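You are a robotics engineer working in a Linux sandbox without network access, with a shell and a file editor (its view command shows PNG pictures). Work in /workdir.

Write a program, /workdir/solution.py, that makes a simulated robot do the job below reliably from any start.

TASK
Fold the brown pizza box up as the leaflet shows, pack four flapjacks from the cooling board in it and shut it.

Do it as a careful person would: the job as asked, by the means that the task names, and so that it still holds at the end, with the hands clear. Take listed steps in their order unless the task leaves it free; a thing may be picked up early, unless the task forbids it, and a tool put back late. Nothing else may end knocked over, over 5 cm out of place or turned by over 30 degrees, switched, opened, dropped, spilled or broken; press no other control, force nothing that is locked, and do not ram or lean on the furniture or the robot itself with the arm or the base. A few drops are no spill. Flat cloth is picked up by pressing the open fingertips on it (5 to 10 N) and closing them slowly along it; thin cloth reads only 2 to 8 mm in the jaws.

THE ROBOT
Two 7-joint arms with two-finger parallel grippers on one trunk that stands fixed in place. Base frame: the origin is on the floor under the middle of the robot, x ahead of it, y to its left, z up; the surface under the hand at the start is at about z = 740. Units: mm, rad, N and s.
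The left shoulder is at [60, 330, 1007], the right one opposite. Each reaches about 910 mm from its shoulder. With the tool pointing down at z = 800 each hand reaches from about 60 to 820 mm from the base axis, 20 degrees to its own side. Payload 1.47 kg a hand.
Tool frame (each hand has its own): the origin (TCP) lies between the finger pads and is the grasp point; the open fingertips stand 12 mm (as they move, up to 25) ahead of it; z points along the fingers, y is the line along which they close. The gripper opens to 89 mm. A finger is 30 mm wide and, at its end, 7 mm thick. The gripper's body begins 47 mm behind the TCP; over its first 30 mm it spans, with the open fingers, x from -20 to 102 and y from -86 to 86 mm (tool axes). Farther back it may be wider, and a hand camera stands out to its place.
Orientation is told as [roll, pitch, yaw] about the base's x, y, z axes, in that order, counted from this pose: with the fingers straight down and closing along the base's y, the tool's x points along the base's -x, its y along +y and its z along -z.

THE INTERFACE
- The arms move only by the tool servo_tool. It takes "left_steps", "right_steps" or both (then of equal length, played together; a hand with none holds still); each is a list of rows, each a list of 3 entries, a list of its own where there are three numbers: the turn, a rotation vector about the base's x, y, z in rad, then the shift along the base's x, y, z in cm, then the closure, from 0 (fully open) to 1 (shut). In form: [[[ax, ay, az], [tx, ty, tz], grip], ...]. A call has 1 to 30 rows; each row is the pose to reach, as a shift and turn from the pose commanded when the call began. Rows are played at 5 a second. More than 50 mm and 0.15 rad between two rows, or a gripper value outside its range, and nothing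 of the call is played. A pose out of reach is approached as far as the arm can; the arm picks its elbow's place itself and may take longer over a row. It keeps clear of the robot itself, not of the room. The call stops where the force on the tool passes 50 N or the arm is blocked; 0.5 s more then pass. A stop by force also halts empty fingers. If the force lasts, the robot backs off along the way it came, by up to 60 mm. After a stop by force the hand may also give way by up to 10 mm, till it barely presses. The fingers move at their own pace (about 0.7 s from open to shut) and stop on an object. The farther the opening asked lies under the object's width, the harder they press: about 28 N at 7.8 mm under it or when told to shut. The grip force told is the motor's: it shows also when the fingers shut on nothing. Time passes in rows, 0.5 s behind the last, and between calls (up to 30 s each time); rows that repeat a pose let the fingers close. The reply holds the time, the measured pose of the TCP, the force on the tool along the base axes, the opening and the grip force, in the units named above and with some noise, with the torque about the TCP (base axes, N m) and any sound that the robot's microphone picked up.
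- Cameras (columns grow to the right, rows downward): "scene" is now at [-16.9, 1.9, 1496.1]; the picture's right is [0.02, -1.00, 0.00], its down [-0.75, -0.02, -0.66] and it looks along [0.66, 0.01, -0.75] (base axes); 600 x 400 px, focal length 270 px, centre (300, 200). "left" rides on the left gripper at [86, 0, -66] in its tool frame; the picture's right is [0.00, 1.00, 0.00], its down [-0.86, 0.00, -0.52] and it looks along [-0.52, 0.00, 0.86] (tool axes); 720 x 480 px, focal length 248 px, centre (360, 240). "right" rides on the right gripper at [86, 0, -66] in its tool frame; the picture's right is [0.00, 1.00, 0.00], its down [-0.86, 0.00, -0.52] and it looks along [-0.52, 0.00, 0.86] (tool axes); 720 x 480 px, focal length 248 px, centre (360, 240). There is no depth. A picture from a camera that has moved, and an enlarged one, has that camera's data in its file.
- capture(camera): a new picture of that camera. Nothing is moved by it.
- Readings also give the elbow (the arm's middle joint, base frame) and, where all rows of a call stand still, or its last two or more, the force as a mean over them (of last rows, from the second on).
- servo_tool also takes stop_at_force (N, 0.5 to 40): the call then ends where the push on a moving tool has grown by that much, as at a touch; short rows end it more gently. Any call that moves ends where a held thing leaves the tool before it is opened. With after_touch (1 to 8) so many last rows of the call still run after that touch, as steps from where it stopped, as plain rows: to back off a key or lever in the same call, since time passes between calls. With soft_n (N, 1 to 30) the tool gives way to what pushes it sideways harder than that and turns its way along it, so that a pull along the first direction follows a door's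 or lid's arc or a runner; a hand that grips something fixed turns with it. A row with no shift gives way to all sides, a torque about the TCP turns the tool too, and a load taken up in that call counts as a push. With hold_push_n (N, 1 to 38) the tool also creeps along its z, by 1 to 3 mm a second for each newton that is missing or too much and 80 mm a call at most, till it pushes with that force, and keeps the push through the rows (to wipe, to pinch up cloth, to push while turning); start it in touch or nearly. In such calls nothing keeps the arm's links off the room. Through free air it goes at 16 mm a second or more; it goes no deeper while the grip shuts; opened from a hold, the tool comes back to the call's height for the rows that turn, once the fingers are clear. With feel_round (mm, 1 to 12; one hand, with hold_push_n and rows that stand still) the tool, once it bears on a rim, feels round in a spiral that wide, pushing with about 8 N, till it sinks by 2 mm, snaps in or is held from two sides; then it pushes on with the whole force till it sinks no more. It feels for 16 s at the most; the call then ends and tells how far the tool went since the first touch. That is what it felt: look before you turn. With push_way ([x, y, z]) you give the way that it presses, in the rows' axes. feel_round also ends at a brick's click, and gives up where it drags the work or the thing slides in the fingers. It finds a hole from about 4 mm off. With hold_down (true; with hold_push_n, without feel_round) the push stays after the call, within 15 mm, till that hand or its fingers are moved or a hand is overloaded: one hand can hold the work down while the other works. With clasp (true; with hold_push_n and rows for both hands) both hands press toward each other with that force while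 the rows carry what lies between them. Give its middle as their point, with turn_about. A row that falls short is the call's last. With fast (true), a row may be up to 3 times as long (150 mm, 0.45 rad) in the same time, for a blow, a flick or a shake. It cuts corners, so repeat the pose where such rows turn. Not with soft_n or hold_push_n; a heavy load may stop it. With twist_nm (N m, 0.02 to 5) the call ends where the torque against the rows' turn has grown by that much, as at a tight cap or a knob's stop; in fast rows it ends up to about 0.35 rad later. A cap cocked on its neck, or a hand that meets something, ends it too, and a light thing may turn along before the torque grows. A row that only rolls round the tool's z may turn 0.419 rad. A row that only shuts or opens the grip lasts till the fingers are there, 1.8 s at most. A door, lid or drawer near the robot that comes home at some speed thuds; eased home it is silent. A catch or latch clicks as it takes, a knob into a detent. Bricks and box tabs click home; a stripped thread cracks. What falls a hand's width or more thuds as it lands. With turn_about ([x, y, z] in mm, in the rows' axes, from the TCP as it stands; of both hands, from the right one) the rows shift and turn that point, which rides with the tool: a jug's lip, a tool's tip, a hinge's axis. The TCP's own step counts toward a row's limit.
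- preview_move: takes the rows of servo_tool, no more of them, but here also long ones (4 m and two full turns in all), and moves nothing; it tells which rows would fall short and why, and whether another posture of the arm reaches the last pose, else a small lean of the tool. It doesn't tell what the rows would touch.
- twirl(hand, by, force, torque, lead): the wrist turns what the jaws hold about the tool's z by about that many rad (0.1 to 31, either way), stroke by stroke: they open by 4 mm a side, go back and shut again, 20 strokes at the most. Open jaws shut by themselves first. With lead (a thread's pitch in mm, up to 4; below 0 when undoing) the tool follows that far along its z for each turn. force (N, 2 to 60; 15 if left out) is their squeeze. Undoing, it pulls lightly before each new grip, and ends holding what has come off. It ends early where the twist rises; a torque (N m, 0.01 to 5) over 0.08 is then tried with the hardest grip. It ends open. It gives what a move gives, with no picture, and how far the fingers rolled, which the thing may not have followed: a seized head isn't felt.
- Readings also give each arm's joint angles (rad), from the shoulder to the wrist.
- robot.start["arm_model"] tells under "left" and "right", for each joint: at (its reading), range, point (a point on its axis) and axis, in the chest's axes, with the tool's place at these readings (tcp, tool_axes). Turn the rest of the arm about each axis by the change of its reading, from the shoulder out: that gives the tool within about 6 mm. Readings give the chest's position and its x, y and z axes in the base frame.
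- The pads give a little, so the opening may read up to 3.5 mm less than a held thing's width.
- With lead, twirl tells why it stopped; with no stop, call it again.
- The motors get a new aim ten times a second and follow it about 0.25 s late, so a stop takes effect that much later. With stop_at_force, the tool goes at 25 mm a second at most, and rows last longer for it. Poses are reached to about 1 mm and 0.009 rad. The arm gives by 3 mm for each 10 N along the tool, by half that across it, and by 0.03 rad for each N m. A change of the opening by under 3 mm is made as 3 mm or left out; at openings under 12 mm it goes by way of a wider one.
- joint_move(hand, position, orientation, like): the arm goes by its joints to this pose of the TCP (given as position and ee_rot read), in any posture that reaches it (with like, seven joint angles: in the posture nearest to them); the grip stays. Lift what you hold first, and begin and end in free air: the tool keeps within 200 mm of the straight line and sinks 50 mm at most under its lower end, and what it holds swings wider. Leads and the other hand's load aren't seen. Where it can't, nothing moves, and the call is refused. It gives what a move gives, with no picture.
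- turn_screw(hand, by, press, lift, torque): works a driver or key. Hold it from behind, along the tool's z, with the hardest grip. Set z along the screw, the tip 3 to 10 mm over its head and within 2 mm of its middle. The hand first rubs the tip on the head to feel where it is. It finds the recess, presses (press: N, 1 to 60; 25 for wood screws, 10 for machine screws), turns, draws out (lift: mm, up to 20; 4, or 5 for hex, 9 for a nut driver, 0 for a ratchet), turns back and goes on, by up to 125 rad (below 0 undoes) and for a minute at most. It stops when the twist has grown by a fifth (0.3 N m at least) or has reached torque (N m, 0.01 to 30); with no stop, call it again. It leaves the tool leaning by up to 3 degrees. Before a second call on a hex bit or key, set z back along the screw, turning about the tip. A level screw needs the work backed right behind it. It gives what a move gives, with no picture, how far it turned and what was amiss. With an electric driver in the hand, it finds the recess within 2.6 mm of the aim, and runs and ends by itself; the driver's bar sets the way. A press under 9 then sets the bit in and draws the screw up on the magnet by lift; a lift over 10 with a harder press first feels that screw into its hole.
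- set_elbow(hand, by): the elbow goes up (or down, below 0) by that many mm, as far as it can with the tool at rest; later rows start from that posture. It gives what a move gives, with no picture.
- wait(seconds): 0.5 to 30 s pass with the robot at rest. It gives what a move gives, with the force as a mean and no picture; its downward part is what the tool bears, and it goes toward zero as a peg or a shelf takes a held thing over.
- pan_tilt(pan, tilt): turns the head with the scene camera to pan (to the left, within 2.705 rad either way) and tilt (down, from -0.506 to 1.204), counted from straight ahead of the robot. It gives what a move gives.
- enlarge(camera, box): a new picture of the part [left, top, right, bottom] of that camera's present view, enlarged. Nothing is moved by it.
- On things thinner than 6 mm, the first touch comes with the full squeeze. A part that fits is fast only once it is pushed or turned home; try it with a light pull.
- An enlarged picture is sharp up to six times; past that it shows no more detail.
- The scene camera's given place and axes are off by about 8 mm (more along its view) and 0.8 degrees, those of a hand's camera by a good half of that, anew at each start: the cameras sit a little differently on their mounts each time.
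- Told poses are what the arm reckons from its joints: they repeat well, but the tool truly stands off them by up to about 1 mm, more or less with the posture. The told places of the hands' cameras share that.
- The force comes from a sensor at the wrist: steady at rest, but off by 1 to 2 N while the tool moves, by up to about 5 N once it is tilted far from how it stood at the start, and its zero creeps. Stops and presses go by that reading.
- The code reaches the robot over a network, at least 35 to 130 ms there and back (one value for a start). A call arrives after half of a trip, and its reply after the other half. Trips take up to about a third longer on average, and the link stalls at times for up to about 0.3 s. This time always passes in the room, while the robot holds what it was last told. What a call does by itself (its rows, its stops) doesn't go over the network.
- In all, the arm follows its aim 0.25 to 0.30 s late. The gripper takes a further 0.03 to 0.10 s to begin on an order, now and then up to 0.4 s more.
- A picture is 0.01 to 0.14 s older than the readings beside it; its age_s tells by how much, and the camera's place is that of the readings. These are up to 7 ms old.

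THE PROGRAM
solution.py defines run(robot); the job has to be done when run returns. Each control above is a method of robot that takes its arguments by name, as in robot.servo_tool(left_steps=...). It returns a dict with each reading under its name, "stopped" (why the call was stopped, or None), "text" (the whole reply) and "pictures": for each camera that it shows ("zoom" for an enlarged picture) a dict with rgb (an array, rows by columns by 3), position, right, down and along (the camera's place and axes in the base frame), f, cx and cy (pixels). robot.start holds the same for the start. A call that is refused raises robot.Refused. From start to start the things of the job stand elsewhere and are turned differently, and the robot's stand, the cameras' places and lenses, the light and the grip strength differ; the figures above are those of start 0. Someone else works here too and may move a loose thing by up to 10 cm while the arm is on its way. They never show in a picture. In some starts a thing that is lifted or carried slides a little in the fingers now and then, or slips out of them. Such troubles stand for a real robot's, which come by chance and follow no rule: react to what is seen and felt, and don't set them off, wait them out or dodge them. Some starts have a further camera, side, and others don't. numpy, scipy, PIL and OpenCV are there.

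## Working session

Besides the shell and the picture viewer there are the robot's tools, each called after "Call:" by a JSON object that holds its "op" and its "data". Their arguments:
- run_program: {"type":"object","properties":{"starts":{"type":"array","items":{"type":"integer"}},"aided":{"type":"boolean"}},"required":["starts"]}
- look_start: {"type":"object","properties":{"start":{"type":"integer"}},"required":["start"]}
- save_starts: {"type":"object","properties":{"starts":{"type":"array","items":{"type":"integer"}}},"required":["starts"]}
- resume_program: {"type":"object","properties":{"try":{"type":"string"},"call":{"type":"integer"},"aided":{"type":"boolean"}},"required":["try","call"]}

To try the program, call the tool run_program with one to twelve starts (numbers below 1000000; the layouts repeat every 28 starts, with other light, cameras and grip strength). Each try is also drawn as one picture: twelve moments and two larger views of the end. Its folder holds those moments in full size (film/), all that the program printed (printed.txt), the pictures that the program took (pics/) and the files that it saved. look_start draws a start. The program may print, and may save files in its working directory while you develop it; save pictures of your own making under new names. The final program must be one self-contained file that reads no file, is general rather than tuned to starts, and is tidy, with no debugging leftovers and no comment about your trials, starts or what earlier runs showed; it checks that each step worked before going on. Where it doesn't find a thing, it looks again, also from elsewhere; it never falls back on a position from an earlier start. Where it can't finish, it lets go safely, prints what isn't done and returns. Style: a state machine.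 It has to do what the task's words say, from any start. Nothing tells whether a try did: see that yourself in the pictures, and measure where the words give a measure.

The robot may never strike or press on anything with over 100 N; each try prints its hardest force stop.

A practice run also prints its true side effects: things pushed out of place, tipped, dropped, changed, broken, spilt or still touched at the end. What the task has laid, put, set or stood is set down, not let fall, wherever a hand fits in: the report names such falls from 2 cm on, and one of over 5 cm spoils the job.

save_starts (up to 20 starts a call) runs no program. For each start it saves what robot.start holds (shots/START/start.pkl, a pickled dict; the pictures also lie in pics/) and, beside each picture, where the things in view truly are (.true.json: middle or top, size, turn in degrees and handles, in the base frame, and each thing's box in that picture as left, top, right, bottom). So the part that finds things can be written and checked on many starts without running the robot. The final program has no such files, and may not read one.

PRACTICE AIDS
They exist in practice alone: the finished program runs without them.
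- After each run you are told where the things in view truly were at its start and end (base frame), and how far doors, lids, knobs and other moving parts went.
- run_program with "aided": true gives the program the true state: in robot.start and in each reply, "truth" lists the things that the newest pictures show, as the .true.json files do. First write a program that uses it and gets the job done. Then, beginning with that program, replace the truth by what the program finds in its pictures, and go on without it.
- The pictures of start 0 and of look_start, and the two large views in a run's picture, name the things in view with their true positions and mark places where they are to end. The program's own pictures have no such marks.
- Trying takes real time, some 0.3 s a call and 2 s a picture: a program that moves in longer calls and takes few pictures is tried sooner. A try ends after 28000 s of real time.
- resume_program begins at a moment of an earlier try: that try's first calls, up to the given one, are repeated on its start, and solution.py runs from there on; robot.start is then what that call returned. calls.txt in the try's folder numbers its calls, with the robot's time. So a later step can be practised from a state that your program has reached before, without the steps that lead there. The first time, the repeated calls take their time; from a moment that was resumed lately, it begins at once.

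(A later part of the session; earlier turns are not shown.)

```bash
cd /workdir && cat src/c_arms.py src/d_plans.py
```

```text
# ---------------------------------------------------------------- arms

OPEN = 88.8
FINGERS_DOWN = np.diag([-1.0, 1.0, -1.0])
NO_LEAN = np.zeros(3)
POSTURE = [-1.7, 1.2, 2.1, 2.1, -0.95, 1.9, 1.2]     # elbow out to the side, wrist in mid range


def swing(lean):
    return from_rotvec(np.radians(np.cross(UP, lean)))


class Pose(namedtuple('Pose', 'tcp facing lean width')):
    """A hand's pose: `facing` is the heading of its camera side, `lean` the way and angle that its body leans."""

    @classmethod
    def from_reading(cls, position, euler, width):
        axes = Rotation.from_euler('xyz', euler).as_matrix() @ FINGERS_DOWN
        body = -axes[:, 2]
        lean = way(heading(body)) * math.degrees(math.acos(min(body[2], 1)))
        return cls(vec(*position), heading(swing(lean).T @ axes[:, 0]), lean, width)

    @property
    def axes(self):
        return swing(self.lean) @ about(UP, self.facing - 180) @ FINGERS_DOWN

    def tip(self, finger=None):
        """The point between the fingertips, or the end of the pad that lies in the direction `finger`."""
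        axes = self.axes
        side = 0 if finger is None else np.sign(axes[:, 1] @ finger)
        length = np.interp(self.width, [0, 18, 44.8, 70, OPEN], [24.5, 25, 23.4, 18.7, 12.4])
        return self.tcp + axes @ vec(0, side * self.width / 2, length)

    def shifted(self, by):
        return self._replace(tcp=self.tcp + by)

    def opened(self, width):
        return self._replace(width=width)

    def tip_at(self, point, finger=None):
        return self.shifted(point - self.tip(finger))

    def rows_to(self, goal, step, turn):
        """Evenly spaced poses up to the goal. The facing never passes behind, where the wrist has its stop."""
        swept = math.hypot(goal.facing - self.facing, np.linalg.norm(goal.lean - self.lean))
        count = max(1, math.ceil(max(np.linalg.norm(goal.tcp - self.tcp) / step, swept / turn) - 1e-6))
        return [Pose(*[a + (b - a) * k / count for a, b in zip(self[:3], goal[:3])], goal.width)
                for k in range(1, count + 1)]


class Hand:
    def __init__(self, arms, name, side):
        self.arms, self.name, self.side = arms, name, side
        self.camera = Camera(0.5, 4)
        self.shoulder = vec(60, 330 * side, 1007)
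        self.parked = Pose(vec(370, 470 * side, 1050), 45 * side, NO_LEAN, OPEN)
        self.pose = self.aim = self.force = self.grip = None
        self.holding = self.loaded = False

    def read(self, reply):
        self.pose = Pose.from_reading(*[reply[f'{self.name}_{key}'] for key in ('position', 'ee_rot', 'width')])
        self.force, self.grip = vec(*reply[f'{self.name}_force']), reply[f'{self.name}_grip_force']

    def take_stock(self):
        """Count further moves from where the hand is now."""
        self.aim = self.pose.opened(self.aim.width)

    def go(self, *poses, **options):
        return self.arms.go({self: poses}, **options)

    def overstretch(self, pose):
        """By how much the pose lies beyond the arm's reach."""
        tool = pose.axes[:, 2]
        wrist = pose.tcp - 246.8 * tool - self.shoulder
        along = wrist @ tool
        return math.hypot(along, np.linalg.norm(wrist - along * tool) - 76) - 640

    def within_reach(self, pose, finger=None):
        """The pose with as much more lean toward the shoulder as the arm needs to get its fingertips there."""
        home, tip = way(heading(self.shoulder - pose.tcp)), pose.tip(finger)
        for _ in range(45):
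            if self.overstretch(pose) < 0:
                break
            pose = pose._replace(lean=pose.lean + home).tip_at(tip, finger)
        return pose

    def pointing(self, point, facing, lean=NO_LEAN, width=0.0, finger=None):
        """The pose with the fingertips, or the pad that lies in the direction `finger`, at this point."""
        return self.within_reach(Pose(np.zeros(3), wrap(facing), lean, width).tip_at(point, finger), finger)

    def at(self, box, point, facing, toward=0, lean=0, width=0.0, finger=None):
        """The same with the point and all headings given in the box frame."""
        yaw = box['yaw']
        return self.pointing(box.world(point), facing + yaw, lean * way(toward + yaw), width,
                             None if finger is None else way(finger + yaw))

    def above(self, pose, height):
        """The pose raised until the fingertips are at least this high over the table."""
        return self.within_reach(pose.shifted(UP * max(0, TABLE + height - pose.tip()[2])))

    def via(self, pose, height):
        """A path to the pose that crosses at this height."""
        return [self.above(self.aim, height), self.above(pose, height), pose]

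    def press(self, force, rows=6, shift=0.0):
        """Press down with this force and keep it up while the other hand works."""
        self.go(self.aim.shifted(shift), dwell=rows - 1, hold_push_n=force, hold_down=True, push_way=[0, 0, -1])

    def hold(self, force, pull=0.0):
        """Press down on what is just below, and ease the sideways push that comes with it."""
        for _ in range(3):
            self.press(force)
            if self.force[2] > 0.7 * force:
                self.press(force, 4, 0.6 * (self.force * vec(1, 1, 0) + pull))
                self.holding = True
                return
        raise Trouble(f'the {self.name} hand finds nothing to hold down')

    def lift_off(self, height=45):
        width, self.holding = self.aim.width, False
        lifted = self.within_reach(self.aim._replace(tcp=self.pose.tcp + UP * height))
        self.go(lifted.opened(min(width + 6, OPEN) if width else 0), step=15, dwell=1)
        self.take_stock()

    def let_go(self):
        """Set down or release whatever the hand has, wherever it is, and draw back along the fingers."""
        self.take_stock()
        carries, self.loaded, self.holding = self.loaded and self.grip > 1.5, False, False
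        if carries:
            self.go(self.aim.shifted(UP * (TABLE - self.aim.tip()[2])), step=2, stop_at_force=3)
        if carries or 3 < self.pose.width < 32:
            self.go(self.aim.opened(max(self.pose.width + 8, 32)), dwell=2)
        if self.aim.tip()[2] < TABLE + 110:
            self.go(self.within_reach(self.aim.shifted(-45 * self.aim.axes[:, 2])), step=15)

    def park(self):
        self.go(self.above(self.aim, 150), self.parked)


class Arms:
    """Plays paths of poses on the robot and keeps the newest readings."""

    def __init__(self, robot):
        self.robot = robot
        self.left, self.right = self.hands = Hand(self, 'left', 1), Hand(self, 'right', -1)
        self.text = ''
        self.read(robot.start)
        for hand in self.hands:
            hand.aim = hand.pose

    def read(self, reply):
        self.text = reply['text']
        for hand in self.hands:
            hand.read(reply)

    def take_posture(self):
        for hand in self.hands:
            pose = hand.parked.opened(hand.aim.width)
            euler = Rotation.from_matrix(pose.axes @ FINGERS_DOWN).as_euler('xyz')
            self.read(self.robot.joint_move(hand=hand.name, position=pose.tcp.tolist(),
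                                            orientation=euler.tolist(), like=POSTURE))
            hand.aim = pose

    def go(self, paths, step=45, turn=8, dwell=0, **options):
        """Move the hands through their poses, `step` mm and `turn` degrees a row at most.

        Returns whether a touch asked for with stop_at_force ended the move.
        """
        rows = {hand: [row for a, b in zip([hand.aim, *poses], poses) for row in a.rows_to(b, step, turn)]
                for hand, poses in paths.items()}
        count = max(map(len, rows.values())) + dwell
        rows = {hand: path + path[-1:] * (count - len(path)) for hand, path in rows.items()}
        for first in range(0, count, 30):
            stopped = self.play({hand: path[first:first + 30] for hand, path in rows.items()}, options)
            if not stopped:
                continue
            if 'stop_at_force' in options and 'changed by' in stopped:
                return True
            if 'held thing left' not in stopped or any(hand.loaded for hand in rows):
                raise Trouble(stopped.split(';')[0])
            first += int(re.search(r'row (\d+)', stopped)[1]) - 1
            return self.go({hand: path[first:] for hand, path in rows.items()}, step, turn, **options)
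        return False

    def play(self, rows, options):
        steps = {f'{hand.name}_steps': [[to_rotvec(pose.axes @ hand.aim.axes.T).tolist(),
                                         ((pose.tcp - hand.aim.tcp) / 10).tolist(),
                                         float(np.clip(1 - pose.width / OPEN, 0, 1))] for pose in path]
                 for hand, path in rows.items()}
        reply = self.robot.servo_tool(**steps, **options)
        self.read(reply)
        short = []
        for hand, path in rows.items():
            hand.aim = path[-1]
            if reply['stopped']:
                hand.take_stock()
            elif 'hold_push_n' in options:
                hand.aim = hand.aim._replace(tcp=hand.pose.tcp)
            elif f'{hand.name} hand out of reach' in self.text and np.linalg.norm(hand.pose.tcp - hand.aim.tcp) > 8:
                hand.take_stock()
                short.append(hand.name)
        if short:
            raise Trouble(f'the {short[0]} hand does not get there')
        return reply['stopped']
# ---------------------------------------------------------------- paths

WORK_YAW = 180
HAND_ROOM = vec((-150, 20, 0), (-150, 50, 0), (-137, 222, 0), (-15, -90, 0), (15, -90, 0))
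PRESS_SPOTS = {'inner wall': (0, -160), 'flap': (0, 290), 'base': (0, -45), 'lid': (0, 225),
               **{f'{which} {name}': (sign * x, y) for which, sign in SIDES.items()
                  for name, x, y in (('side', 112, 0), ('front ear', 106, -108), ('back ear', 106, 105), ('wing', 97, 215))}}


def plan_route(room, box, left_most):
    """Places through which the box is slid to where it is worked on, clear of everything else.

    That place is as far to the left as there is room, and either well inside the table or so close to its edge
    that the near side and wing stick out over it.
    """
    work_x = max(room.edge + 165, 505) if room.edge < 390 else room.edge + 98
    xs = work_x + 10 * np.arange(-16, 20)
    xs = xs[(xs > room.edge + 70) & (xs < room.edge + 300)]
    spots = np.array([(x, y) for x in xs for y in np.arange(-380, 50, 10)])
    shares = np.linspace(0, 1, 5)[:, None, None]
    outline = np.vstack([(piece + shares * (np.roll(piece, 1, 0) - piece)).reshape(-1, 3)
                         for piece in box.changed(x=0, y=0, yaw=0).pieces().values()])

    def crowding(points, yaw, wanted):
        clearance = room.clearance(spots[:, None] + (points @ about(UP, yaw).T)[:, :2]).min(1)
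        return np.maximum(wanted - clearance, 0) ** 2

    turn = (WORK_YAW - box['yaw'] + 120) % 360 - 120
    yaws = box['yaw'] + turn * np.pad(np.linspace(0, 1, 2 + int(abs(turn) / 6)), 3, 'edge')
    hop = ((spots[:, None] - spots) ** 2).sum(2)
    hop = np.where(hop < 50 ** 2, hop / 50, 1e9)
    cost, parents = ((spots - vec(box['x'], box['y'])) ** 2).sum(1) / 10, []
    for yaw in yaws:
        total = cost[:, None] + hop
        parents.append(total.argmin(0))
        overhang = room.edge + 60 - (spots[:, 0] - 60 * sin(yaw))
        cost = total.min(0) + 3 * crowding(outline, yaw, 18) + np.maximum(overhang, 0) ** 2
    cost += (spots[:, 0] - work_x) ** 2 + 4 * abs(spots[:, 1] - left_most)
    cost += 10 * crowding(np.vstack([outline, HAND_ROOM]), WORK_YAW, 28)
    route, index = [], cost.argmin()
    for yaw, parent in zip(yaws[::-1], parents[::-1]):
        route.insert(0, box.changed(x=spots[index, 0], y=spots[index, 1], yaw=yaw))
        index = parent[index]
    return route


def press_spots(arms, room, stroke):
    """The best places on the flat panels for the left and the right hand to slide the box along, if there are any."""
    box, best = stroke[0], (-math.inf, None)
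    if abs(stroke[-1]['yaw'] - box['yaw']) > 76:
        return None
    spots = [vec(*spot, 0) for name, spot in PRESS_SPOTS.items() if abs(box[name]) + abs(box[PANELS[name].parent]) < 4]
    tracks = [np.array([place.world(spot) for place in stroke]) for spot in spots]
    for left, right in itertools.permutations(range(len(spots)), 2):
        gap = tracks[left] - tracks[right]
        stretch = max(np.linalg.norm((tracks[k] - hand.shoulder)[:, :2], axis=1).max()
                      for k, hand in zip((left, right), arms.hands))
        inset = min(tracks[left][:, 0].min(), tracks[right][:, 0].min()) - room.edge
        if np.linalg.norm(gap[0]) > 210 and gap[:, 1].min() > 130 and inset > 25 and stretch < 770:
            score = np.linalg.norm(gap[0]) + min(gap[:, 1].min(), 280) + min(inset, 60) - 2 * max(stretch - 680, 0)
            best = max(best, (score, (left, right)), key=lambda entry: entry[0])
    return best[1] and [spots[k] for k in best[1]]


class Crease:
    """Poses of a hand in the plane across a crease, u outward from it and z up. The outer pad does the work."""

    def __init__(self, hand, box, name, offset, facing):
        panel = PANELS[name]
        self.hand, self.facing, self.length = hand, facing + box['yaw'], panel.length
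        self.origin = box.world((*(panel.crease[:2] + offset), 0))
        self.out = box.axes @ panel.out

    def pose(self, u, z, lean=3, width=OPEN):
        return self.hand.pointing(self.origin + u * self.out + z * UP, self.facing, lean * self.out, width, self.out)

    def arc(self, angle, radius, lean=3):
        return self.pose(radius * cos(angle), radius * sin(angle), lean)

    def on_face(self, angle, radius, width=OPEN):
        """The pad's end on the outer face of the panel when that stands at this angle."""
        half = CARD / 2
        return self.pose(radius * cos(angle) + half * sin(angle), half + radius * sin(angle) - half * cos(angle),
                         width=width)

    def feel_table(self, u, via):
        """Touch the table beside the panel's edge and count heights from there; beyond its edge, go a little deeper."""
        self.hand.go(*self.hand.via(self.pose(u, 6), via))
        touched = self.hand.go(self.pose(u, -3.5), step=2, stop_at_force=3)
        depth = (self.hand.pose.tip(self.out) - self.origin)[2]
        if depth > 3:
            raise Trouble('a finger lands on something beside the box')
        self.origin = self.origin + UP * depth
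        return touched

    def lean_on_edge(self, force, dig):
        """Slide the pad against the panel's edge; returns the u at which it pushes with this force."""
        resting, u = self.hand.force, self.length - 0.8 * force
        self.hand.go(self.pose(self.length + 4, -dig), self.pose(u, -dig), self.pose(u, 2.2), step=4, dwell=1)
        return u - np.clip((force - (self.hand.force - resting) @ self.out) / 1.1, -3, 4)


def lid_point(back, lid, radius, off=0.0):
    """The (y, z) that lies this far along the lid and this far off its outer face, with its creases at these angles."""
    hinge = vec(76.5 + 48.1 * cos(back), CARD / 2 + 48.1 * sin(back))
    return hinge + radius * vec(cos(back + lid), sin(back + lid)) + off * vec(sin(back + lid), -cos(back + lid))


def flap_point(lid, flap, radius, off=CARD / 2):
    """The same for the flap, with the back wall upright."""
    return lid_point(90, lid, 143.1) + lid_point(90, lid + flap, radius, off) - lid_point(90, 0, 0)


def free_spot(covered, span):
    """Where in the tray a flapjack held across this span, and the fingers beside it, have most room."""
    half = vec(span + 20, FLAPJACK[:2].sum() - span + 4) / 2
    spots = np.array([(x, y) for x in range(-44, 45, 2) for y in range(-44, 47, 2)
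                      if abs(x) + half[0] < 75 and abs(y - 2) + half[1] < 68])
    overlap = 4 * (abs(spots[:, None] - covered) < half).all(2).sum(1)
    astray = np.hypot(abs(spots[:, 0]) - 9 - span / 2, abs(spots[:, 1] - 2) - 30)
    return spots[np.argmin(overlap + 12 * astray - np.sign(spots[:, 1]))]


class Grasp:
    """A way for a hand to take a flapjack: across which of its sides, and with how much lean about the closing axis."""

    def __init__(self, hand, jack, quarter):
        self.jack, self.facing = jack, wrap(jack['yaw'] + 90 * quarter)
        self.span = FLAPJACK[1 - quarter % 2]
        self.lean = next((lean for lean in range(41) if hand.overstretch(self.over(jack, 40, lean)) < -4), math.inf)

    def over(self, jack, height, lean=None):
        """The open hand with its lowest corner this high over the flapjack's underside."""
        lean = self.lean if lean is None else lean
        facing = self.facing + jack['yaw'] - self.jack['yaw']
        tip = jack.world((0, 0, height + 15 * sin(lean)))
        return Pose(tip, facing, -lean * way(facing), self.span + 16).tip_at(tip)

    def cost(self, others):
        pads = [self.jack.world((0, 0, 0)) + side * (self.span / 2 + 12) * way(self.facing + 90) for side in (-1, 1)]
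        crowded = any(all(abs(other.local(pad))[:2] < FLAPJACK[:2] / 2 + 10) for other in others for pad in pads)
        return self.lean + 0.6 * self.span + abs(self.facing - 70) / 40 + 100 * (crowded or abs(self.facing) > 130)
```

```bash
cd /workdir && sed -n 1,345p src/e_job.py
```

```text
# ---------------------------------------------------------------- the job

State = Enum('State', 'SURVEY ALIGN SIDES EARS FRONT RAISE_LID LID_FLAPS PACK SHUT RECOVER DONE')

WORK = {
    State.SURVEY: 'finding the flat box',
    State.SIDES: 'folding the sides up',
    State.EARS: 'folding the ears in',
    State.FRONT: 'rolling the front wall over',
    State.RAISE_LID: 'raising the back wall and lid',
    State.LID_FLAPS: "folding the lid's wings and flap",
    State.PACK: 'packing the four flapjacks',
    State.SHUT: 'shutting the box',
}
TRIES = 4
FLAPJACKS = 4
ONE_FLAPJACK = 510      # places that it covers on the tray's floor
EARS = [f'{which} {end} ear' for end in ('back', 'front') for which in SIDES]
FOLDS = {
    State.SIDES: ('far side', 'near side', *EARS),
    State.EARS: ('far side', 'near side', *EARS),
    State.FRONT: ('front wall', 'wall top', 'inner wall'),
    State.RAISE_LID: ('back wall', 'lid'),
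    State.LID_FLAPS: ('back wall', 'far wing', 'near wing', 'flap'),
    State.PACK: ('back wall', 'lid'),
    State.SHUT: ('back wall', 'lid', 'flap'),
}


class Job:
    def __init__(self, robot):
        self.robot = robot
        self.arms = Arms(robot)
        self.left, self.right = self.arms.hands
        self.head = Camera(0.8, 8)
        self.box = self.place = Box()
        self.room = None
        self.packed = 0
        self.pending = State.SURVEY

    def run(self):
        steps = {State.SURVEY: self.survey, State.ALIGN: self.align, State.SIDES: self.fold_sides,
                 State.EARS: self.fold_ears, State.FRONT: self.fold_front, State.RAISE_LID: self.raise_lid,
                 State.LID_FLAPS: self.fold_lid_flaps, State.PACK: self.pack, State.SHUT: self.shut,
                 State.RECOVER: self.recover}
        state, failures = State.SURVEY, Counter()
        while state is not State.DONE:
            if state in WORK:
                self.pending = state
            try:
                state = steps[state]()
            except (Trouble, self.robot.Refused) as trouble:
                print(f'While {WORK[self.pending]}: {trouble}.')
                failures[self.pending] += 1
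                if failures[self.pending] > TRIES + FLAPJACKS * (self.pending is State.PACK):
                    return self.give_up()
                state = State.RECOVER
        print('The box is folded, packed and shut.')

    def give_up(self):
        self.clear_hands()
        print('Not done:', '; '.join(text for state, text in WORK.items() if state.value >= self.pending.value))

    def clear_hands(self):
        for action in Hand.let_go, Hand.park:
            for hand in self.right, self.left:
                try:
                    action(hand)
                except (Trouble, self.robot.Refused) as trouble:
                    print(f'While drawing the {hand.name} hand back: {trouble}.')

    def recover(self):
        """Let go, find the box afresh and see how far it is folded."""
        self.clear_hands()
        if self.pending is State.SURVEY:
            return State.SURVEY
        overview = self.overview()
        self.box, _ = fit([overview], search(overview, self.box, range(0, 360, 4))[0])
        views = [self.close_up(overview, self.box.corners())]
        for hand in self.right, self.left:
            hand.go(self.over(hand, self.box.world((0, 40, 0)), 90 * hand.side, 230))
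            views.append(self.see(hand))
            hand.go(hand.parked)
        for _ in range(2):
            self.box, outlines = fit(views, self.box)
            self.measure(views, *FOLDS[self.pending])
        if not agree(fit(views, self.box)[1]):
            raise Trouble('the box is not found')
        self.room = Room(overview, self.box)
        return self.pending if self.in_place(14, 30, 6) else State.ALIGN

    # ---- looking

    def see(self, hand):
        return View(hand.camera, self.robot.capture(camera=hand.name)['pictures'][hand.name])

    def overview(self):
        return View(self.head, self.robot.capture(camera='scene')['pictures']['scene'])

    def close_up(self, overview, points):
        """The part of the head camera's view that holds these points, enlarged."""
        pixels = overview.project(points)
        corners = np.clip([pixels.min(0) - 12, pixels.max(0) + 12], 0, overview.shape[::-1])
        return View(self.head, self.robot.enlarge(camera='scene', box=corners.ravel().tolist())['pictures']['zoom'])

    def over(self, hand, point, facing, height):
        """A pose from which the hand's camera has this point in its clear view."""
        tip = vec(*point[:2], TABLE + height) + way(facing) * (0.38 * height - 60)
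        tip[0] = min(tip[0], self.room.edge + 220, 600)
        tip[1] = hand.side * max(hand.side * tip[1], -200)
        return hand.pointing(tip, facing, width=OPEN)

    def locate(self, *hands):
        """Find the box anew with the cameras of these hands, from where they are."""
        views = [self.see(hand) for hand in hands]
        box, outlines = fit(views, self.box, [name for name in ('back wall', 'lid') if 2 < self.box[name] < 80])
        if not agree(outlines):
            raise Trouble('the box is not where it was')
        self.box = box
        return views

    def measure(self, views, *names):
        self.box = fit_folds(views, self.box, names)

    def assume(self, angle, *names):
        self.box = self.box.changed(**dict.fromkeys(names, angle))

    def hover(self, hand, spot, facing, height=130):
        hand.go(*hand.via(hand.at(self.box, (*spot, height), facing, width=OPEN), 75))

    def check(self, hand, least, names, others=()):
        """Make sure with this hand's camera that the named folds stand at this angle or more; measure others too."""
        expected = {name: self.box[name] for name in names}
        self.measure([self.see(hand)], *names, *others)
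        for name in names:
            if self.box[name] < least:
                raise Trouble(f'the {name} stands at only {self.box[name]:.0f} degrees')
        self.box = self.box.changed(**expected)

    def in_place(self, along_x, along_y, turn):
        return (abs(self.box['x'] - self.place['x']) < along_x and abs(self.box['y'] - self.place['y']) < along_y
                and abs(wrap(self.box['yaw'] - WORK_YAW)) < turn)

    def survey(self):
        """Find the blank and the free table round it, and learn from the blank how the cameras sit."""
        self.arms.take_posture()
        self.arms.read(self.robot.pan_tilt(pan=0.0, tilt=0.85))
        overview = self.overview()
        self.box, _ = fit([overview], search(overview, self.box, range(0, 360, 4))[0])
        self.room = Room(overview, self.box)
        views = [overview, self.close_up(overview, self.box.corners())]
        middle = self.box.world((0, 60, 0))
        for hand in self.right, self.left:
            for facing, aside, height in (90, 150, 190), (90, -50, 110), (0, -20, 260), (0, 90, 120):
                hand.go(self.over(hand, middle + vec(0, aside * hand.side, 0), facing * hand.side, height))
                views.append(self.see(hand))
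            hand.go(hand.parked)
        cameras = [self.head, self.left.camera, self.right.camera]
        self.box, outlines = fit(views, self.box, cameras=cameras, reaches=(40, 25, 12, 6, 3))
        if not all(agree([outline]) for outline in outlines[1:]):
            raise Trouble('the views of the blank do not agree')
        for camera in cameras:
            camera.settle_colours(views, self.box)
        self.room = Room(overview, self.box)
        self.pending = State.SIDES
        return State.ALIGN

    # ---- moving the box to its place

    def align(self):
        """Slide the flat blank, or drag the finished tray, to where both arms can work on it."""
        tray = self.pending.value > State.FRONT.value
        for _ in range(20):
            route = plan_route(self.room, self.box, -60 if tray else -90)
            self.place = route[-1]
            if self.in_place(9, 15, 4):
                return self.pending
            (self.drag if tray else self.slide)([self.box] + route)
        raise Trouble('the box does not come to its place')

    def on_front_wall(self, place, height=30, width=0.0, tilt=0):
        """The left hand astride the front wall, with the tray tipped forward by this angle."""
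        point = vec(0, -78, 0) + about((1, 0, 0), tilt) @ vec(0, 5, height)
        return self.left.at(place, point, FAR, FRONT, tilt, width)

    def pinch_front(self):
        """Take the tray by its front wall with the left hand, while the right one looks on."""
        left = self.left
        self.hover(self.right, (0, 200), BACK, 200)
        left.go(*left.via(self.on_front_wall(self.box, 120, OPEN), 85))
        self.locate(*self.arms.hands)
        left.go(self.on_front_wall(self.box, 70, 36), self.on_front_wall(self.box, 30, 36), step=25)
        left.go(self.on_front_wall(self.box), dwell=4)
        if not 6 < left.pose.width < 13:
            raise Trouble('the left fingers miss the front wall')

    def release_front(self):
        self.left.go(self.left.aim.opened(30), dwell=2)
        self.left.lift_off(60)

    def drag(self, route):
        self.pinch_front()
        self.right.go(self.right.parked)
        self.left.go(*[self.on_front_wall(place) for place in route[2:]], step=20, turn=5, dwell=2)
        self.box = route[-1]
        self.release_front()
        self.hover(self.right, (0, 200), BACK, 200)
        self.locate(self.right)

    def slide(self, route):
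        """Slide the blank under both hands along as much of the route as one stroke allows."""
        while not (spots := press_spots(self.arms, self.room, route)):
            route = route[:-1]
            if len(route) < 2:
                raise Trouble('there is no place on the blank for both hands')

        def pressing(hand, place, height):
            facing = 90 * hand.side + place['yaw'] - (route[0]['yaw'] + route[-1]['yaw']) / 2
            spot = place.world(spots[self.arms.hands.index(hand)] + UP * (CARD + 15 * sin(10) + height))
            return hand.pointing(spot - 15 * way(facing), facing, 10 * way(facing))

        hands = self.arms.hands
        self.arms.go({hand: hand.via(pressing(hand, self.box, 70), 90) for hand in hands})
        self.locate(*hands)
        if np.linalg.norm(self.box.world((0, 60, 0)) - route[0].world((0, 60, 0))) > 15:
            return
        self.arms.go({hand: [pressing(hand, self.box, 6)] for hand in hands})
        heights = {}
        for hand in hands:
            if not hand.go(pressing(hand, self.box, -6), step=2, stop_at_force=3):
                raise Trouble('a hand misses the blank')
            heights[hand] = hand.pose.tip()[2] - pressing(hand, self.box, 0).tip()[2] - 5
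        self.arms.go({hand: [pressing(hand, self.box, heights[hand])] for hand in hands}, dwell=1)
        for leg in np.array_split(route[1:], math.ceil(len(route) / 5)):
            for hand in hands:
                heights[hand] -= np.clip((19 - hand.force[2]) / 3.3, -2, 2)
            self.arms.go({hand: [pressing(hand, step, heights[hand]) for step in leg] for hand in hands}, step=20)
            self.box = fit([self.see(hand) for hand in hands], leg[-1])[0]
            if np.linalg.norm(self.box.corners() - leg[-1].corners(), axis=1).max() > 22:
                break
        self.arms.go({hand: [pressing(hand, leg[-1], 8), pressing(hand, leg[-1], 90)] for hand in hands})
        self.locate(*hands)

    # ---- folding the tray

    def hold_down(self, hand, spot, width, force, pull=0, lean=20):
        """Press a flat panel onto the table, the hand leaning away from the other one."""
        if hand.holding:
            return
        facing = FRONT if hand is self.left else BACK

        def pose():
            return hand.at(self.box, (*spot, CARD + 3 + 15 * sin(lean)), facing, facing, lean, width)

        hand.go(*hand.via(hand.above(pose(), 75), 85))
        self.locate(*self.arms.hands)
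        if not self.in_place(20, 40, 8):
            raise Trouble('the box has left its place')
        hand.go(hand.above(pose(), 50), pose(), step=25)
        hand.hold(force, pull)

    def fold_up(self, name, offset, facing, peak, seconds, width=OPEN):
        """Fold a panel that lies flat with the right hand, so far over that it springs back to where it should be."""
        hand, crease = self.right, Crease(self.right, self.box, name, offset, facing)
        length, radius = crease.length, crease.length - 10
        if self.box[name] < 20:
            on_table = crease.feel_table(length + 8, 70)
            u = crease.lean_on_edge(12.5, 0.5)
            hand.go(crease.pose(u, 2), *[crease.arc(angle, u) for angle in (11, 22, 33, 44)], step=6, dwell=3)
            if not on_table:
                crease = Crease(hand, self.box, name, offset, facing)
            hand.go(crease.pose(length + 2, 22), crease.pose(length + 5, 15), crease.pose(length + 5, 2), step=10)
        else:
            hand.go(*hand.via(crease.pose(length + 5, 2), 70))
        hand.go(crease.pose(length - 6, 2, 8), *[crease.arc(a, length - 8, 15) for a in np.linspace(15, 56, 6)], step=14)
        hand.go(crease.pose(13, radius - 4, 10, (OPEN + width) / 2),
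                *[crease.on_face(angle, radius, width) for angle in np.linspace(90, peak, 6)], step=8, dwell=2)
        for _ in range(2):
            short = crease.on_face(peak, radius, width).tcp - hand.pose.tcp
            hand.go(hand.aim.shifted(short), dwell=2)
        hand.go(hand.aim, dwell=5 * seconds)
        hand.go(*[crease.on_face(a, r, width) for a, r in ((peak - 18, radius), (100, radius + 4), (75, radius + 6))],
                crease.pose(25, 75, width=width), step=15)

    def fold_sides(self):
        for which, sign in SIDES.items():
            name = f'{which} side'
            if self.box[name] >= 70:
                continue
            if self.left.holding:
                self.left.lift_off()
            self.hover(self.right, (0, 70), BACK)
            self.hold_down(self.left, (-15 * sign, -50), 50, 37, 4 * sign * self.box.axes[:, 0])
            self.locate(self.right)
            self.fold_up(name, (0, 35), BACK, 152, 6)
            ears = f'{which} front ear', f'{which} back ear'
            self.assume(87, name)
            self.assume(-15, *ears)
            self.hover(self.right, (0, 70), BACK)
            self.check(self.right, 70, [name], ears)
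        return State.EARS

    def fold_ear(self, hand, sign, end, peak):
        """Sweep a closed finger round the ear's crease."""
        def pose(angle, z=9):
            along, face = vec(-sin(angle), cos(angle)), vec(cos(angle), sin(angle))
            x, y = vec(82, 73) + 40 * along + face * (13.5 * abs(face[0]) + 15 * abs(face[1]) + 1.5)
            return hand.at(self.box, (sign * x, end * y, z), BACK * end)

        hand.go(*hand.via(pose(-55), 75))
        hand.go(*[pose(angle) for angle in np.linspace(-30, peak, 12)], step=16, dwell=22)
        hand.go(*[pose(angle) for angle in (peak - 20, peak - 40, 100, 80, 60)], pose(60, 85), step=25)

    def fold_ears(self):
        for end, sign, peak, hand, holder, spot in (('back', 1, 166, self.right, self.left, (-15, -50)),
                                                    ('front', -1, 152, self.left, self.right, (0, 30))):
            names = {f'{which} {end} ear': side for which, side in SIDES.items() if self.box[f'{which} {end} ear'] < 65}
            if not names:
                continue
            if hand.holding:
                hand.lift_off(60)
            self.hover(hand, (0, 110 * sign), BACK * sign)
            self.hold_down(holder, spot, 50, 30, lean=25 - 5 * sign)
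            self.locate(hand)
            for side in names.values():
                self.fold_ear(hand, side, sign, peak)
            self.assume(88 + 4 * sign, *names)
            self.assume(83, 'far side', 'near side')
            self.hover(hand, (0, 80 * sign), BACK * sign)
            self.check(hand, 65, names)
        return State.FRONT

    def raise_front(self):
        """Lift the long front panel by its edge, lightly enough that only the crease at the base gives."""
        hand, crease = self.left, Crease(self.left, self.box, 'front wall', (0, 0), FAR)
        crease.length = length = 101
        crease.feel_table(length + 8, 70)
        u = crease.lean_on_edge(5, 0)

        def arc(angle, lean=3, deeper=0):
            radius = u - deeper - min(1.5, angle / 12)
            return crease.pose(radius * cos(angle) + 1.5 * sin(angle), 1 + u * sin(angle), lean)

        hand.go(*[arc(angle) for angle in (4, 8, 12, 15, 15, 11, 7, 4)], arc(3, deeper=-2), arc(2, deeper=-4),
                crease.pose(length + 3, 4), crease.pose(length + 3, 1), crease.pose(u, 1), step=8)
```

```bash
cd /workdir && sed -n 345,680p src/e_job.py; cat dev/r4.py; cat b.sh
```

```text
                crease.pose(length + 3, 4), crease.pose(length + 3, 1), crease.pose(u, 1), step=8)
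        hand.go(*[arc(a, 3 + min(a, 27), a / 6) for a in np.linspace(4, 70, 14)], step=14, dwell=6)
        hand.go(crease.pose(85, 75, 30), crease.pose(length + 12, 70, 30), step=20)
        self.assume(30, 'front wall')

    def roll_front(self):
        """Stand the front wall up, back it with one finger and roll the inner wall over with the other."""
        hand = self.left

        def pose(point, lean, width=0.0):
            return hand.at(self.box, (0, *point), FAR, FRONT, lean, width, BACK)

        def raising(angle, radius):
            return pose(vec(-76.5 - radius * cos(angle) - 7 * sin(angle), 1.5 + radius * sin(angle) - 7 * cos(angle)), 50)

        def rolling(slope):
            along, face = vec(cos(slope), sin(slope)), vec(-sin(slope), cos(slope))
            hinge, radius = (vec(-76.5, 49.6), 30) if slope >= 0 else (vec(-69.6, 49.6), np.interp(slope, [-60, 0], [36, 23]))
            point = hinge + radius * along + 1.5 * face
            span = point - vec(np.interp(slope, [-80, -50], [-79, -83]), np.interp(slope, [-70, 20], [16, 35]))
            lean = min(50, heading(span))
            return pose(point + face * max(0, 7 * sin(slope - lean)), lean, np.linalg.norm(span))

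        if self.box['wall top'] < 25:
            hand.go(pose((-195, 60), 45), pose((-185, 24), 50), raising(20, 85))
            hand.go(*[raising(angle, np.interp(angle, [50, 80], [85, 78])) for angle in range(30, 91, 10)], step=14)
            hand.go(*[rolling(slope) for slope in (90, 75, 60, 45)], step=6, turn=4.5, dwell=1)
        else:
            hand.go(*hand.via(rolling(45).shifted(self.box.axes @ vec(0, -65, 0)), 110))
            hand.go(rolling(45), step=8)
        hand.go(*[rolling(slope) for slope in (30, 15, *range(0, -81, -10))], step=3, turn=3, dwell=1)
        for height in 16, 22, 25:
            hand.go(pose((-73, height), 0), step=5, dwell=5)
            if hand.pose.width < 11.5:
                return
        raise Trouble('the inner wall does not roll over')

    def latch(self):
        """Press the wall top down while the pinch lets the tabs find their slots."""
        left, right = self.left, self.right
        right.lift_off(70)
        right.go(*[right.at(self.box, point, BACK, NEAR, 40) for point in ((70, 20, 100), (70, -73, 85), (66, -73, 63))])
        for force in 10, 22, 32:
            right.press(force)
        clicks = 0
        for width in 14, 18, 22, 26:
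            left.go(left.aim.opened(width), dwell=2)
            clicks += self.arms.text.count('click')
            if clicks >= 2:
                break
        left.go(left.aim.opened(30), dwell=2)
        right.lift_off(50)
        right.go(right.at(self.box, (70, 60, 120), BACK, NEAR, 20, OPEN))
        left.lift_off(70)

    def fold_front(self):
        left = self.left
        self.hover(left, (0, -140), FAR)
        self.hold_down(self.right, (0, 30), 50, 30, lean=30)
        self.locate(left)
        if self.box['front wall'] < 15:
            self.raise_front()
            self.check(left, 15, ['front wall'])
        self.roll_front()
        self.latch()
        self.assume(90, *FOLDS[State.FRONT], 'far side', 'near side', 'far front ear', 'near front ear')
        self.hover(self.right, (0, 20), BACK)
        self.locate(self.right)
        self.check(self.right, 78, ['front wall'])
        self.pending = State.RAISE_LID
        return State.ALIGN

    # ---- folding the lid

    def behind(self, point, lean=55):
        """The right hand, shut and leaning back, with its fingertips at this (y, z)."""
        return self.right.at(self.box, (0, *point), FAR, BACK, lean)

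    def swing_lid(self, bend):
        """Hold the tray, get a finger under the lid, stand the back wall up and bend the lid forward by this angle."""
        left, right = self.left, self.right
        self.pinch_front()
        for which, sign in SIDES.items():
            if self.box[f'{which} back ear'] < 80:
                self.fold_ear(right, sign, 1, 166)
                self.assume(92, f'{which} back ear')
                self.hover(right, (0, 200), BACK, 200)
        end = 143 if self.box['flap'] > 30 else 183
        slope = self.box['back wall']
        reach = lid_point(slope, 0, end)[0]
        self.arms.go({left: [self.on_front_wall(self.box, tilt=12 if slope < 10 else 0)],
                      right: [self.behind((reach + 70, 150), 30), self.behind((reach + 45, 40))]}, turn=6)
        height = max(14, lid_point(slope - 10, 0, end)[1] - 10)
        right.go(self.behind((reach + 35, height)), self.behind((reach - 24, height)), step=20)

        def pushing(back, lid=0):
            return self.behind(lid_point(back, lid, np.interp(back, [20, 80], [end - 23, 122]), 8))

        start = max(20, slope)
        self.arms.go({left: [self.on_front_wall(self.box)], right: [pushing(start)]}, step=10, turn=3)
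        right.go(*[pushing(back) for back in np.linspace(start, 90, 5)], pushing(90, bend / 2), pushing(90, bend),
                 step=22, dwell=10)
        right.go(pushing(90, 5), pushing(65, 5), pushing(40), self.behind(lid_point(33, 0, end + 60), 45), step=30)
        right.go(right.at(self.box, (0, 280, 260), BACK, width=OPEN))
        self.assume(0, 'far back ear', 'near back ear')
        self.assume(40, 'back wall')
        self.assume(bend / 3, 'lid')
        self.check(right, 25, ['back wall'], ['lid'])
        self.assume(92, 'far back ear', 'near back ear')

    def raise_lid(self):
        """Crease the back wall up, then lay the lid back on the table, where its wings and flap can be folded."""
        right = self.right
        self.swing_lid(6)

        def pressing(back, radius):
            return self.behind(lid_point(back, 0, radius, -6), 30)

        right.go(*[pressing(*at) for at in ((65, 230), (60, 165), (45, 165), (30, 165), (15, 150), (1, 135))],
                 step=30, dwell=25)
        right.go(pressing(20, 150), pressing(40, 165), step=30)
        self.release_front()
        self.assume(8, 'back wall')
        self.assume(0, 'lid')
        return State.LID_FLAPS

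    def hold_lid(self, spot, width, pull, lean=20):
        if self.left.holding:
            self.left.lift_off(60)
            self.assume(6, 'back wall')
        self.hover(self.right, (0, 260), BACK, 150)
        self.hold_down(self.left, spot, width, 37, self.box.axes @ pull, lean)
        self.assume(0, 'back wall', 'lid')
        self.locate(self.right)

    def fold_lid_flaps(self):
        for which, sign in SIDES.items():
            name = f'{which} wing'
            if self.box[name] < 80:
                self.hold_lid((-15 * sign, 152), 50, vec(4 * sign, 0, 0))
                self.fold_up(name, (0, 222), BACK, 165, 6)
                self.assume(96, name)
                self.hover(self.right, (0, 260), BACK)
                self.check(self.right, 80, [name])
        if self.box['flap'] < 50:
            self.hold_lid((20, 170), 0, vec(0, 4, 0), 25)
            self.fold_up('flap', (-25, 0), FAR, 120, 5, 45)
            self.assume(68, 'flap')
            self.hover(self.right, (0, 290), FAR)
            self.check(self.right, 50, ['flap'])
        if self.left.holding:
            self.left.lift_off(90)
            self.assume(6, 'back wall')
        self.prop_lid()
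        return State.PACK

    def prop_lid(self):
        """Leave the lid half raised and creased, ready to be shut."""
        if self.box['back wall'] < 25:
            self.swing_lid(27)
            self.release_front()

    # ---- packing

    def in_tray(self, jack):
        return all(abs(self.box.local(jack.world((0, 0, 0)))[:2]) < 75)

    def look_into_tray(self):
        """Find the box anew, and return the places in it that flapjacks cover."""
        self.hover(self.left, (0, -10), FRONT)
        view, = self.locate(self.left)
        return covered_floor(view, self.box)

    def outside(self, view, height=BOARD_HEIGHT):
        return [jack for jack in find_flapjacks(view, height) if jack['x'] > self.room.edge and not self.in_tray(jack)]

    def find_loose(self):
        """Look for the flapjacks outside the box: with the head, then from two places with the left hand."""
        left, found = self.left, []
        left.park()
        middle = vec(self.room.edge + 250, self.box['y'] + 280, TABLE)
        for facing in None, 90, 0:
            if facing is None:
                view = self.close_up(self.overview(), middle + vec((-250, 280, 0), (280, -400, 0), (-250, -400, 0)))
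            else:
                left.go(self.over(left, middle, facing, 260))
                view = self.see(left)
            found += [jack for jack in self.outside(view) if all(jack.distance(other) > 35 for other in found)]
            if len(found) + self.packed >= FLAPJACKS:
                break
        if not found:
            raise Trouble('no more flapjacks are found')
        return sorted(found, key=lambda jack: math.dist((jack['x'], jack['y']), left.shoulder[:2]))

    def approach(self, jack, others):
        """Bring the open fingers down astride the flapjack, watching it on the way.

        Returns the grasp, or None if it lies otherwise than thought, and where it and the others are now.
        """
        left = self.left
        grasp = min((Grasp(left, jack, quarter) for quarter in range(4)), key=lambda g: g.cost(others))
        if grasp.lean == math.inf:
            raise Trouble('a flapjack is out of reach')
        left.go(*left.via(left.within_reach(grasp.over(jack, 85)), 100))
        for height, shift, turn in (85, 14, 20), (34, 5, 8):
            left.go(left.within_reach(grasp.over(jack, height)), step=20)
            seen = sorted(self.outside(self.see(left), jack['z']), key=jack.distance)
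            if not seen and height > 50:
                raise Trouble('a flapjack is not where it was')
            if not seen:
                return None, jack, others
            before, (jack, *others) = jack, seen
            jack = jack.changed(yaw=before['yaw'] + wrap(jack['yaw'] - before['yaw'], 180))
            if jack.distance(before) > shift or abs(jack['yaw'] - before['yaw']) > turn:
                return None, jack, others
        left.go(grasp.over(jack, 24), grasp.over(jack, -jack['z'] - 4), step=2.5, stop_at_force=3)
        ground = left.pose.tip()[2] - grasp.over(jack, 0).tip()[2] + jack['z']
        if abs(ground - jack['z']) > 5:
            left.go(left.aim.shifted(UP * 30), step=15)
            return None, jack.changed(z=0.0 if ground < 5 else BOARD_HEIGHT), others
        return grasp, jack, others

    def pick(self, jack, others):
        """Take a flapjack up gently. Returns the grasp and the flapjack."""
        left = self.left
        for _ in range(6):
            grasp, jack, others = self.approach(jack, others)
            if not grasp:
                continue
            left.go(left.aim._replace(tcp=left.pose.tcp + 3 * UP).opened(grasp.span + 4), dwell=2)
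            left.go(left.aim.opened(grasp.span - 2.8), dwell=3)
            if left.grip > 1.5:
                left.loaded = True
                left.go(left.within_reach(left.aim.shifted(UP * 28)), step=10)
                return grasp, jack
            left.go(left.aim.opened(grasp.span + 16), dwell=2)
        raise Trouble('the fingers do not get hold of a flapjack')

    def put(self, grasp, spot):
        """Carry the flapjack low over the table to the front of the tray, then over its wall, and set it down.

        Returns how high over the tray's floor it came to rest.
        """
        left, (x, y) = self.left, spot

        def pose(x, y, height):
            return left.at(self.box, (x, y, height + 1 + 15 * sin(grasp.lean)), FRONT, BACK, grasp.lean, left.aim.width)

        gate = pose(x, -135, 38)
        corner = gate.shifted(vec(0, max(0, left.aim.tcp[1] - gate.tcp[1]), 0))
        corner = corner.shifted(vec(np.clip(left.aim.tcp[0] - gate.tcp[0], 0, 80), 0, 0))
        left.go(corner, gate, step=35)
        seen, outlines = fit([self.close_up(self.overview(), self.box.corners())], self.box)
        if not agree(outlines) or np.linalg.norm(seen.world((0, 0, 0)) - self.box.world((0, 0, 0))) > 10:
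            raise Trouble('the box is not where it was')
        if left.grip < 1.5:
            raise Trouble('the flapjack has slipped out')
        left.go(pose(x, -115, 64), step=35)
        for share in 1, 0.6, 0.2:
            left.go(pose(share * x, share * y, 64), step=35)
            if not left.go(pose(share * x, share * y, 14), step=5, stop_at_force=3):
                left.go(pose(share * x, share * y, CARD - 4), step=1.5, stop_at_force=3)
            height = left.pose.tip()[2] - pose(x, y, CARD).tip()[2]
            if height < 30:
                left.loaded = False
                left.go(left.aim.opened(grasp.span + 6), dwell=2)
                left.go(left.aim.shifted(-60 * left.aim.axes[:, 2]), step=20)
                return height
        raise Trouble('the flapjack does not go into the tray')

    def pack(self):
        self.right.park()
        covered, loose = self.look_into_tray(), []
        self.packed = max(self.packed, round(len(covered) / ONE_FLAPJACK))
        while self.packed < FLAPJACKS:
            loose = loose or self.find_loose()
            grasp, jack = self.pick(loose[-1], loose[:-1])
            loose.remove(min(loose, key=jack.distance))
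            stacked = self.put(grasp, free_spot(covered, grasp.span)) > 12
            before, covered = covered, self.look_into_tray()
            if len(covered) - len(before) < ONE_FLAPJACK / 4 and not stacked:
                raise Trouble('the flapjack does not show in the tray')
            self.packed += 1
        return State.SHUT

    # ---- shutting

    def straddling(self, point, lean):
        """The right hand, open, with its outer pad at this (y, z) behind the back wall."""
        return self.right.at(self.box, (0, *point), FAR, BACK, lean, OPEN, BACK)

    def closing(self, lid):
        """The right hand backing the back wall with one finger while the other holds the lid at this angle."""
        pad = vec(79.5, 38)
        clear = (pad - lid_point(90, 0, 0)) @ vec(cos(lid), sin(lid)) - CARD / 2
        return self.straddling(pad, math.degrees(math.acos(clear / OPEN)) - lid)

    def guiding(self, point):
        """The left hand, shut and leaning forward, with the back of its fingertips at this (y, z)."""
        return self.left.at(self.box, (0, point[0] - 7 * cos(55), point[1] - 7 * sin(55)), FAR, FRONT, 55)

    def shut(self):
        """Bring the lid down with the right hand while the left stops the tray and guides the flap in."""
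        left, right = self.left, self.right
        self.prop_lid()
        self.hover(left, (0, -60), FRONT, 150)
        self.locate(left)
        stop = [self.guiding((-90, 42)), self.guiding((-79, 42))]
        left.go(self.guiding((-110, 90)), *stop, step=25)
        right.go(*right.via(self.straddling((290, 60), 55), 150), self.straddling((230, 45), 65))
        right.go(self.straddling((79.5, 38), 65), self.closing(68), step=15, turn=4, dwell=1)
        left.go(self.guiding((-105, 50)), self.guiding(flap_point(68, 65, 33, 14)), step=15)
        left.go(*[self.guiding(flap_point(68, flap, 33)) for flap in (70, 80, 90, 100, 108)], step=6, dwell=1)
        for lid, flap, radius in (73, 103, 26), (79, 99, 15):
            self.arms.go({left: [self.guiding(flap_point(lid, flap, radius))], right: [self.closing(lid)]},
                         step=5, turn=2.3, dwell=1)
        left.go(self.guiding((-95, 66)), *stop, step=15)
        right.go(self.closing(93), turn=2, dwell=20)
        right.go(*[right.aim.shifted(self.box.axes @ by) for by in ((0, 10, 10), (0, 30, 100))], step=10)
        left.go(self.guiding((-115, 60)), self.guiding((-130, 130)), step=25)
        self.assume(90, 'back wall', 'lid', 'flap')
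        self.hover(right, (0, 110), BACK, 150)
        self.robot.wait(seconds=4)
        self.locate(right)
        self.check(right, 82, ['back wall', 'lid'])
        for hand in self.arms.hands:
            hand.park()
        return State.DONE


def run(robot):
    Job(robot).run()
def run(robot):
    spy = Spy(robot); job = spy.job = Job(spy)
    def measure(views, *names):
        job.box = job.box.changed(**{n: t['now'] for n, t in spy.fresh.items() if 'now' in t and n in names})
    if TRUTH: job.measure = measure
    watch(job, spy, 'locate', 'measure')
    for name in ('survey', 'align', 'fold_sides', 'fold_ears', 'fold_front', 'raise_lid', 'fold_lid_flaps', 'pack', 'shut', 'recover'):
        def staged(_f=getattr(job, name), _n=name):
            job.state = _n; spy.wait(seconds=0.5); tag = _n
            while tag in SNAPS: tag += ':'
            if job.room: snapshot(job, spy, tag)
            print('==', tag, spy.n, 't=%.0f' % spy.t)
            if _n == 'recover':
                job.troubles = getattr(job, 'troubles', 0) + 1
                if job.troubles > MAX_TROUBLES: raise SystemExit
            return _f()
        setattr(job, name, staged)
    def looked(_f=job.look_into_tray):
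        r = _f(); print('  cover %.2f' % (len(r) / ONE_FLAPJACK), 'true', [(job.box.local(t['centre']).round(), round(wrap(t['yaw'] - job.box['yaw'], 180)), t['tilt']) for t in spy.jacks if abs(job.box.local(t['centre'])).max() < 90]); return r
    job.look_into_tray = looked
    def outside(view, *a, _f=job.outside):
        r = _f(view, *a); T = [Flapjack(x=t['centre'][0], y=t['centre'][1], yaw=t['yaw']) for t in spy.jacks]
        errs = [(lambda t: '(%.0f %.0f %.0f)' % (j['x'] - t['x'], j['y'] - t['y'], wrap(j['yaw'] - t['yaw'], 180)))(min(T, key=j.distance)) for j in r] if T else len(r)
        print(f'  #{spy.n} jacks', *errs if T else [errs], 'of', len(T)); return r
    job.outside = outside
    def fit2(views, box, *a, _f=fit, **k):
        r = _f(views, box, *a, **k)
        if traceback.extract_stack()[-2].name in ('slide', 'put'): spy.vs(r[0], '  leg to %.0f %s/%s' % (box['yaw'] % 360, sum(o.matched for o in r[1]), sum(o.seen for o in r[1])))
        return r
    globals()['fit'] = fit2
    try:
        if SNAP:
            restore(job, spy, SNAP[1]); first = getattr(job, SNAP[0]); job.survey = first
            pending = job.pending
            def start(): job.pending = pending; return first()
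            job.survey = start
        job.run()
    except (Exception, SystemExit):
        print(traceback.format_exc()[-600:])
    job.overview(); spy.vs(job.box, 'end')
    print({k: v['now'] for k, v in spy.parts.items() if 'now' in v})
TRUTH = False; MAX_TROUBLES = 3
#!/bin/bash
python3 - "$@" <<'P'
import sys,glob
s='\n\n\n'.join(open(f).read().strip('\n') for f in sorted(glob.glob('/workdir/src/[a-z]_*.py')))+'\n'
if len(sys.argv)>1: s+=open('/workdir/dev/harness.py').read()+''.join(open(f).read() for f in sys.argv[1:])
compile(s,'solution.py','exec'); open('/workdir/solution.py','w').write(s)
P
```

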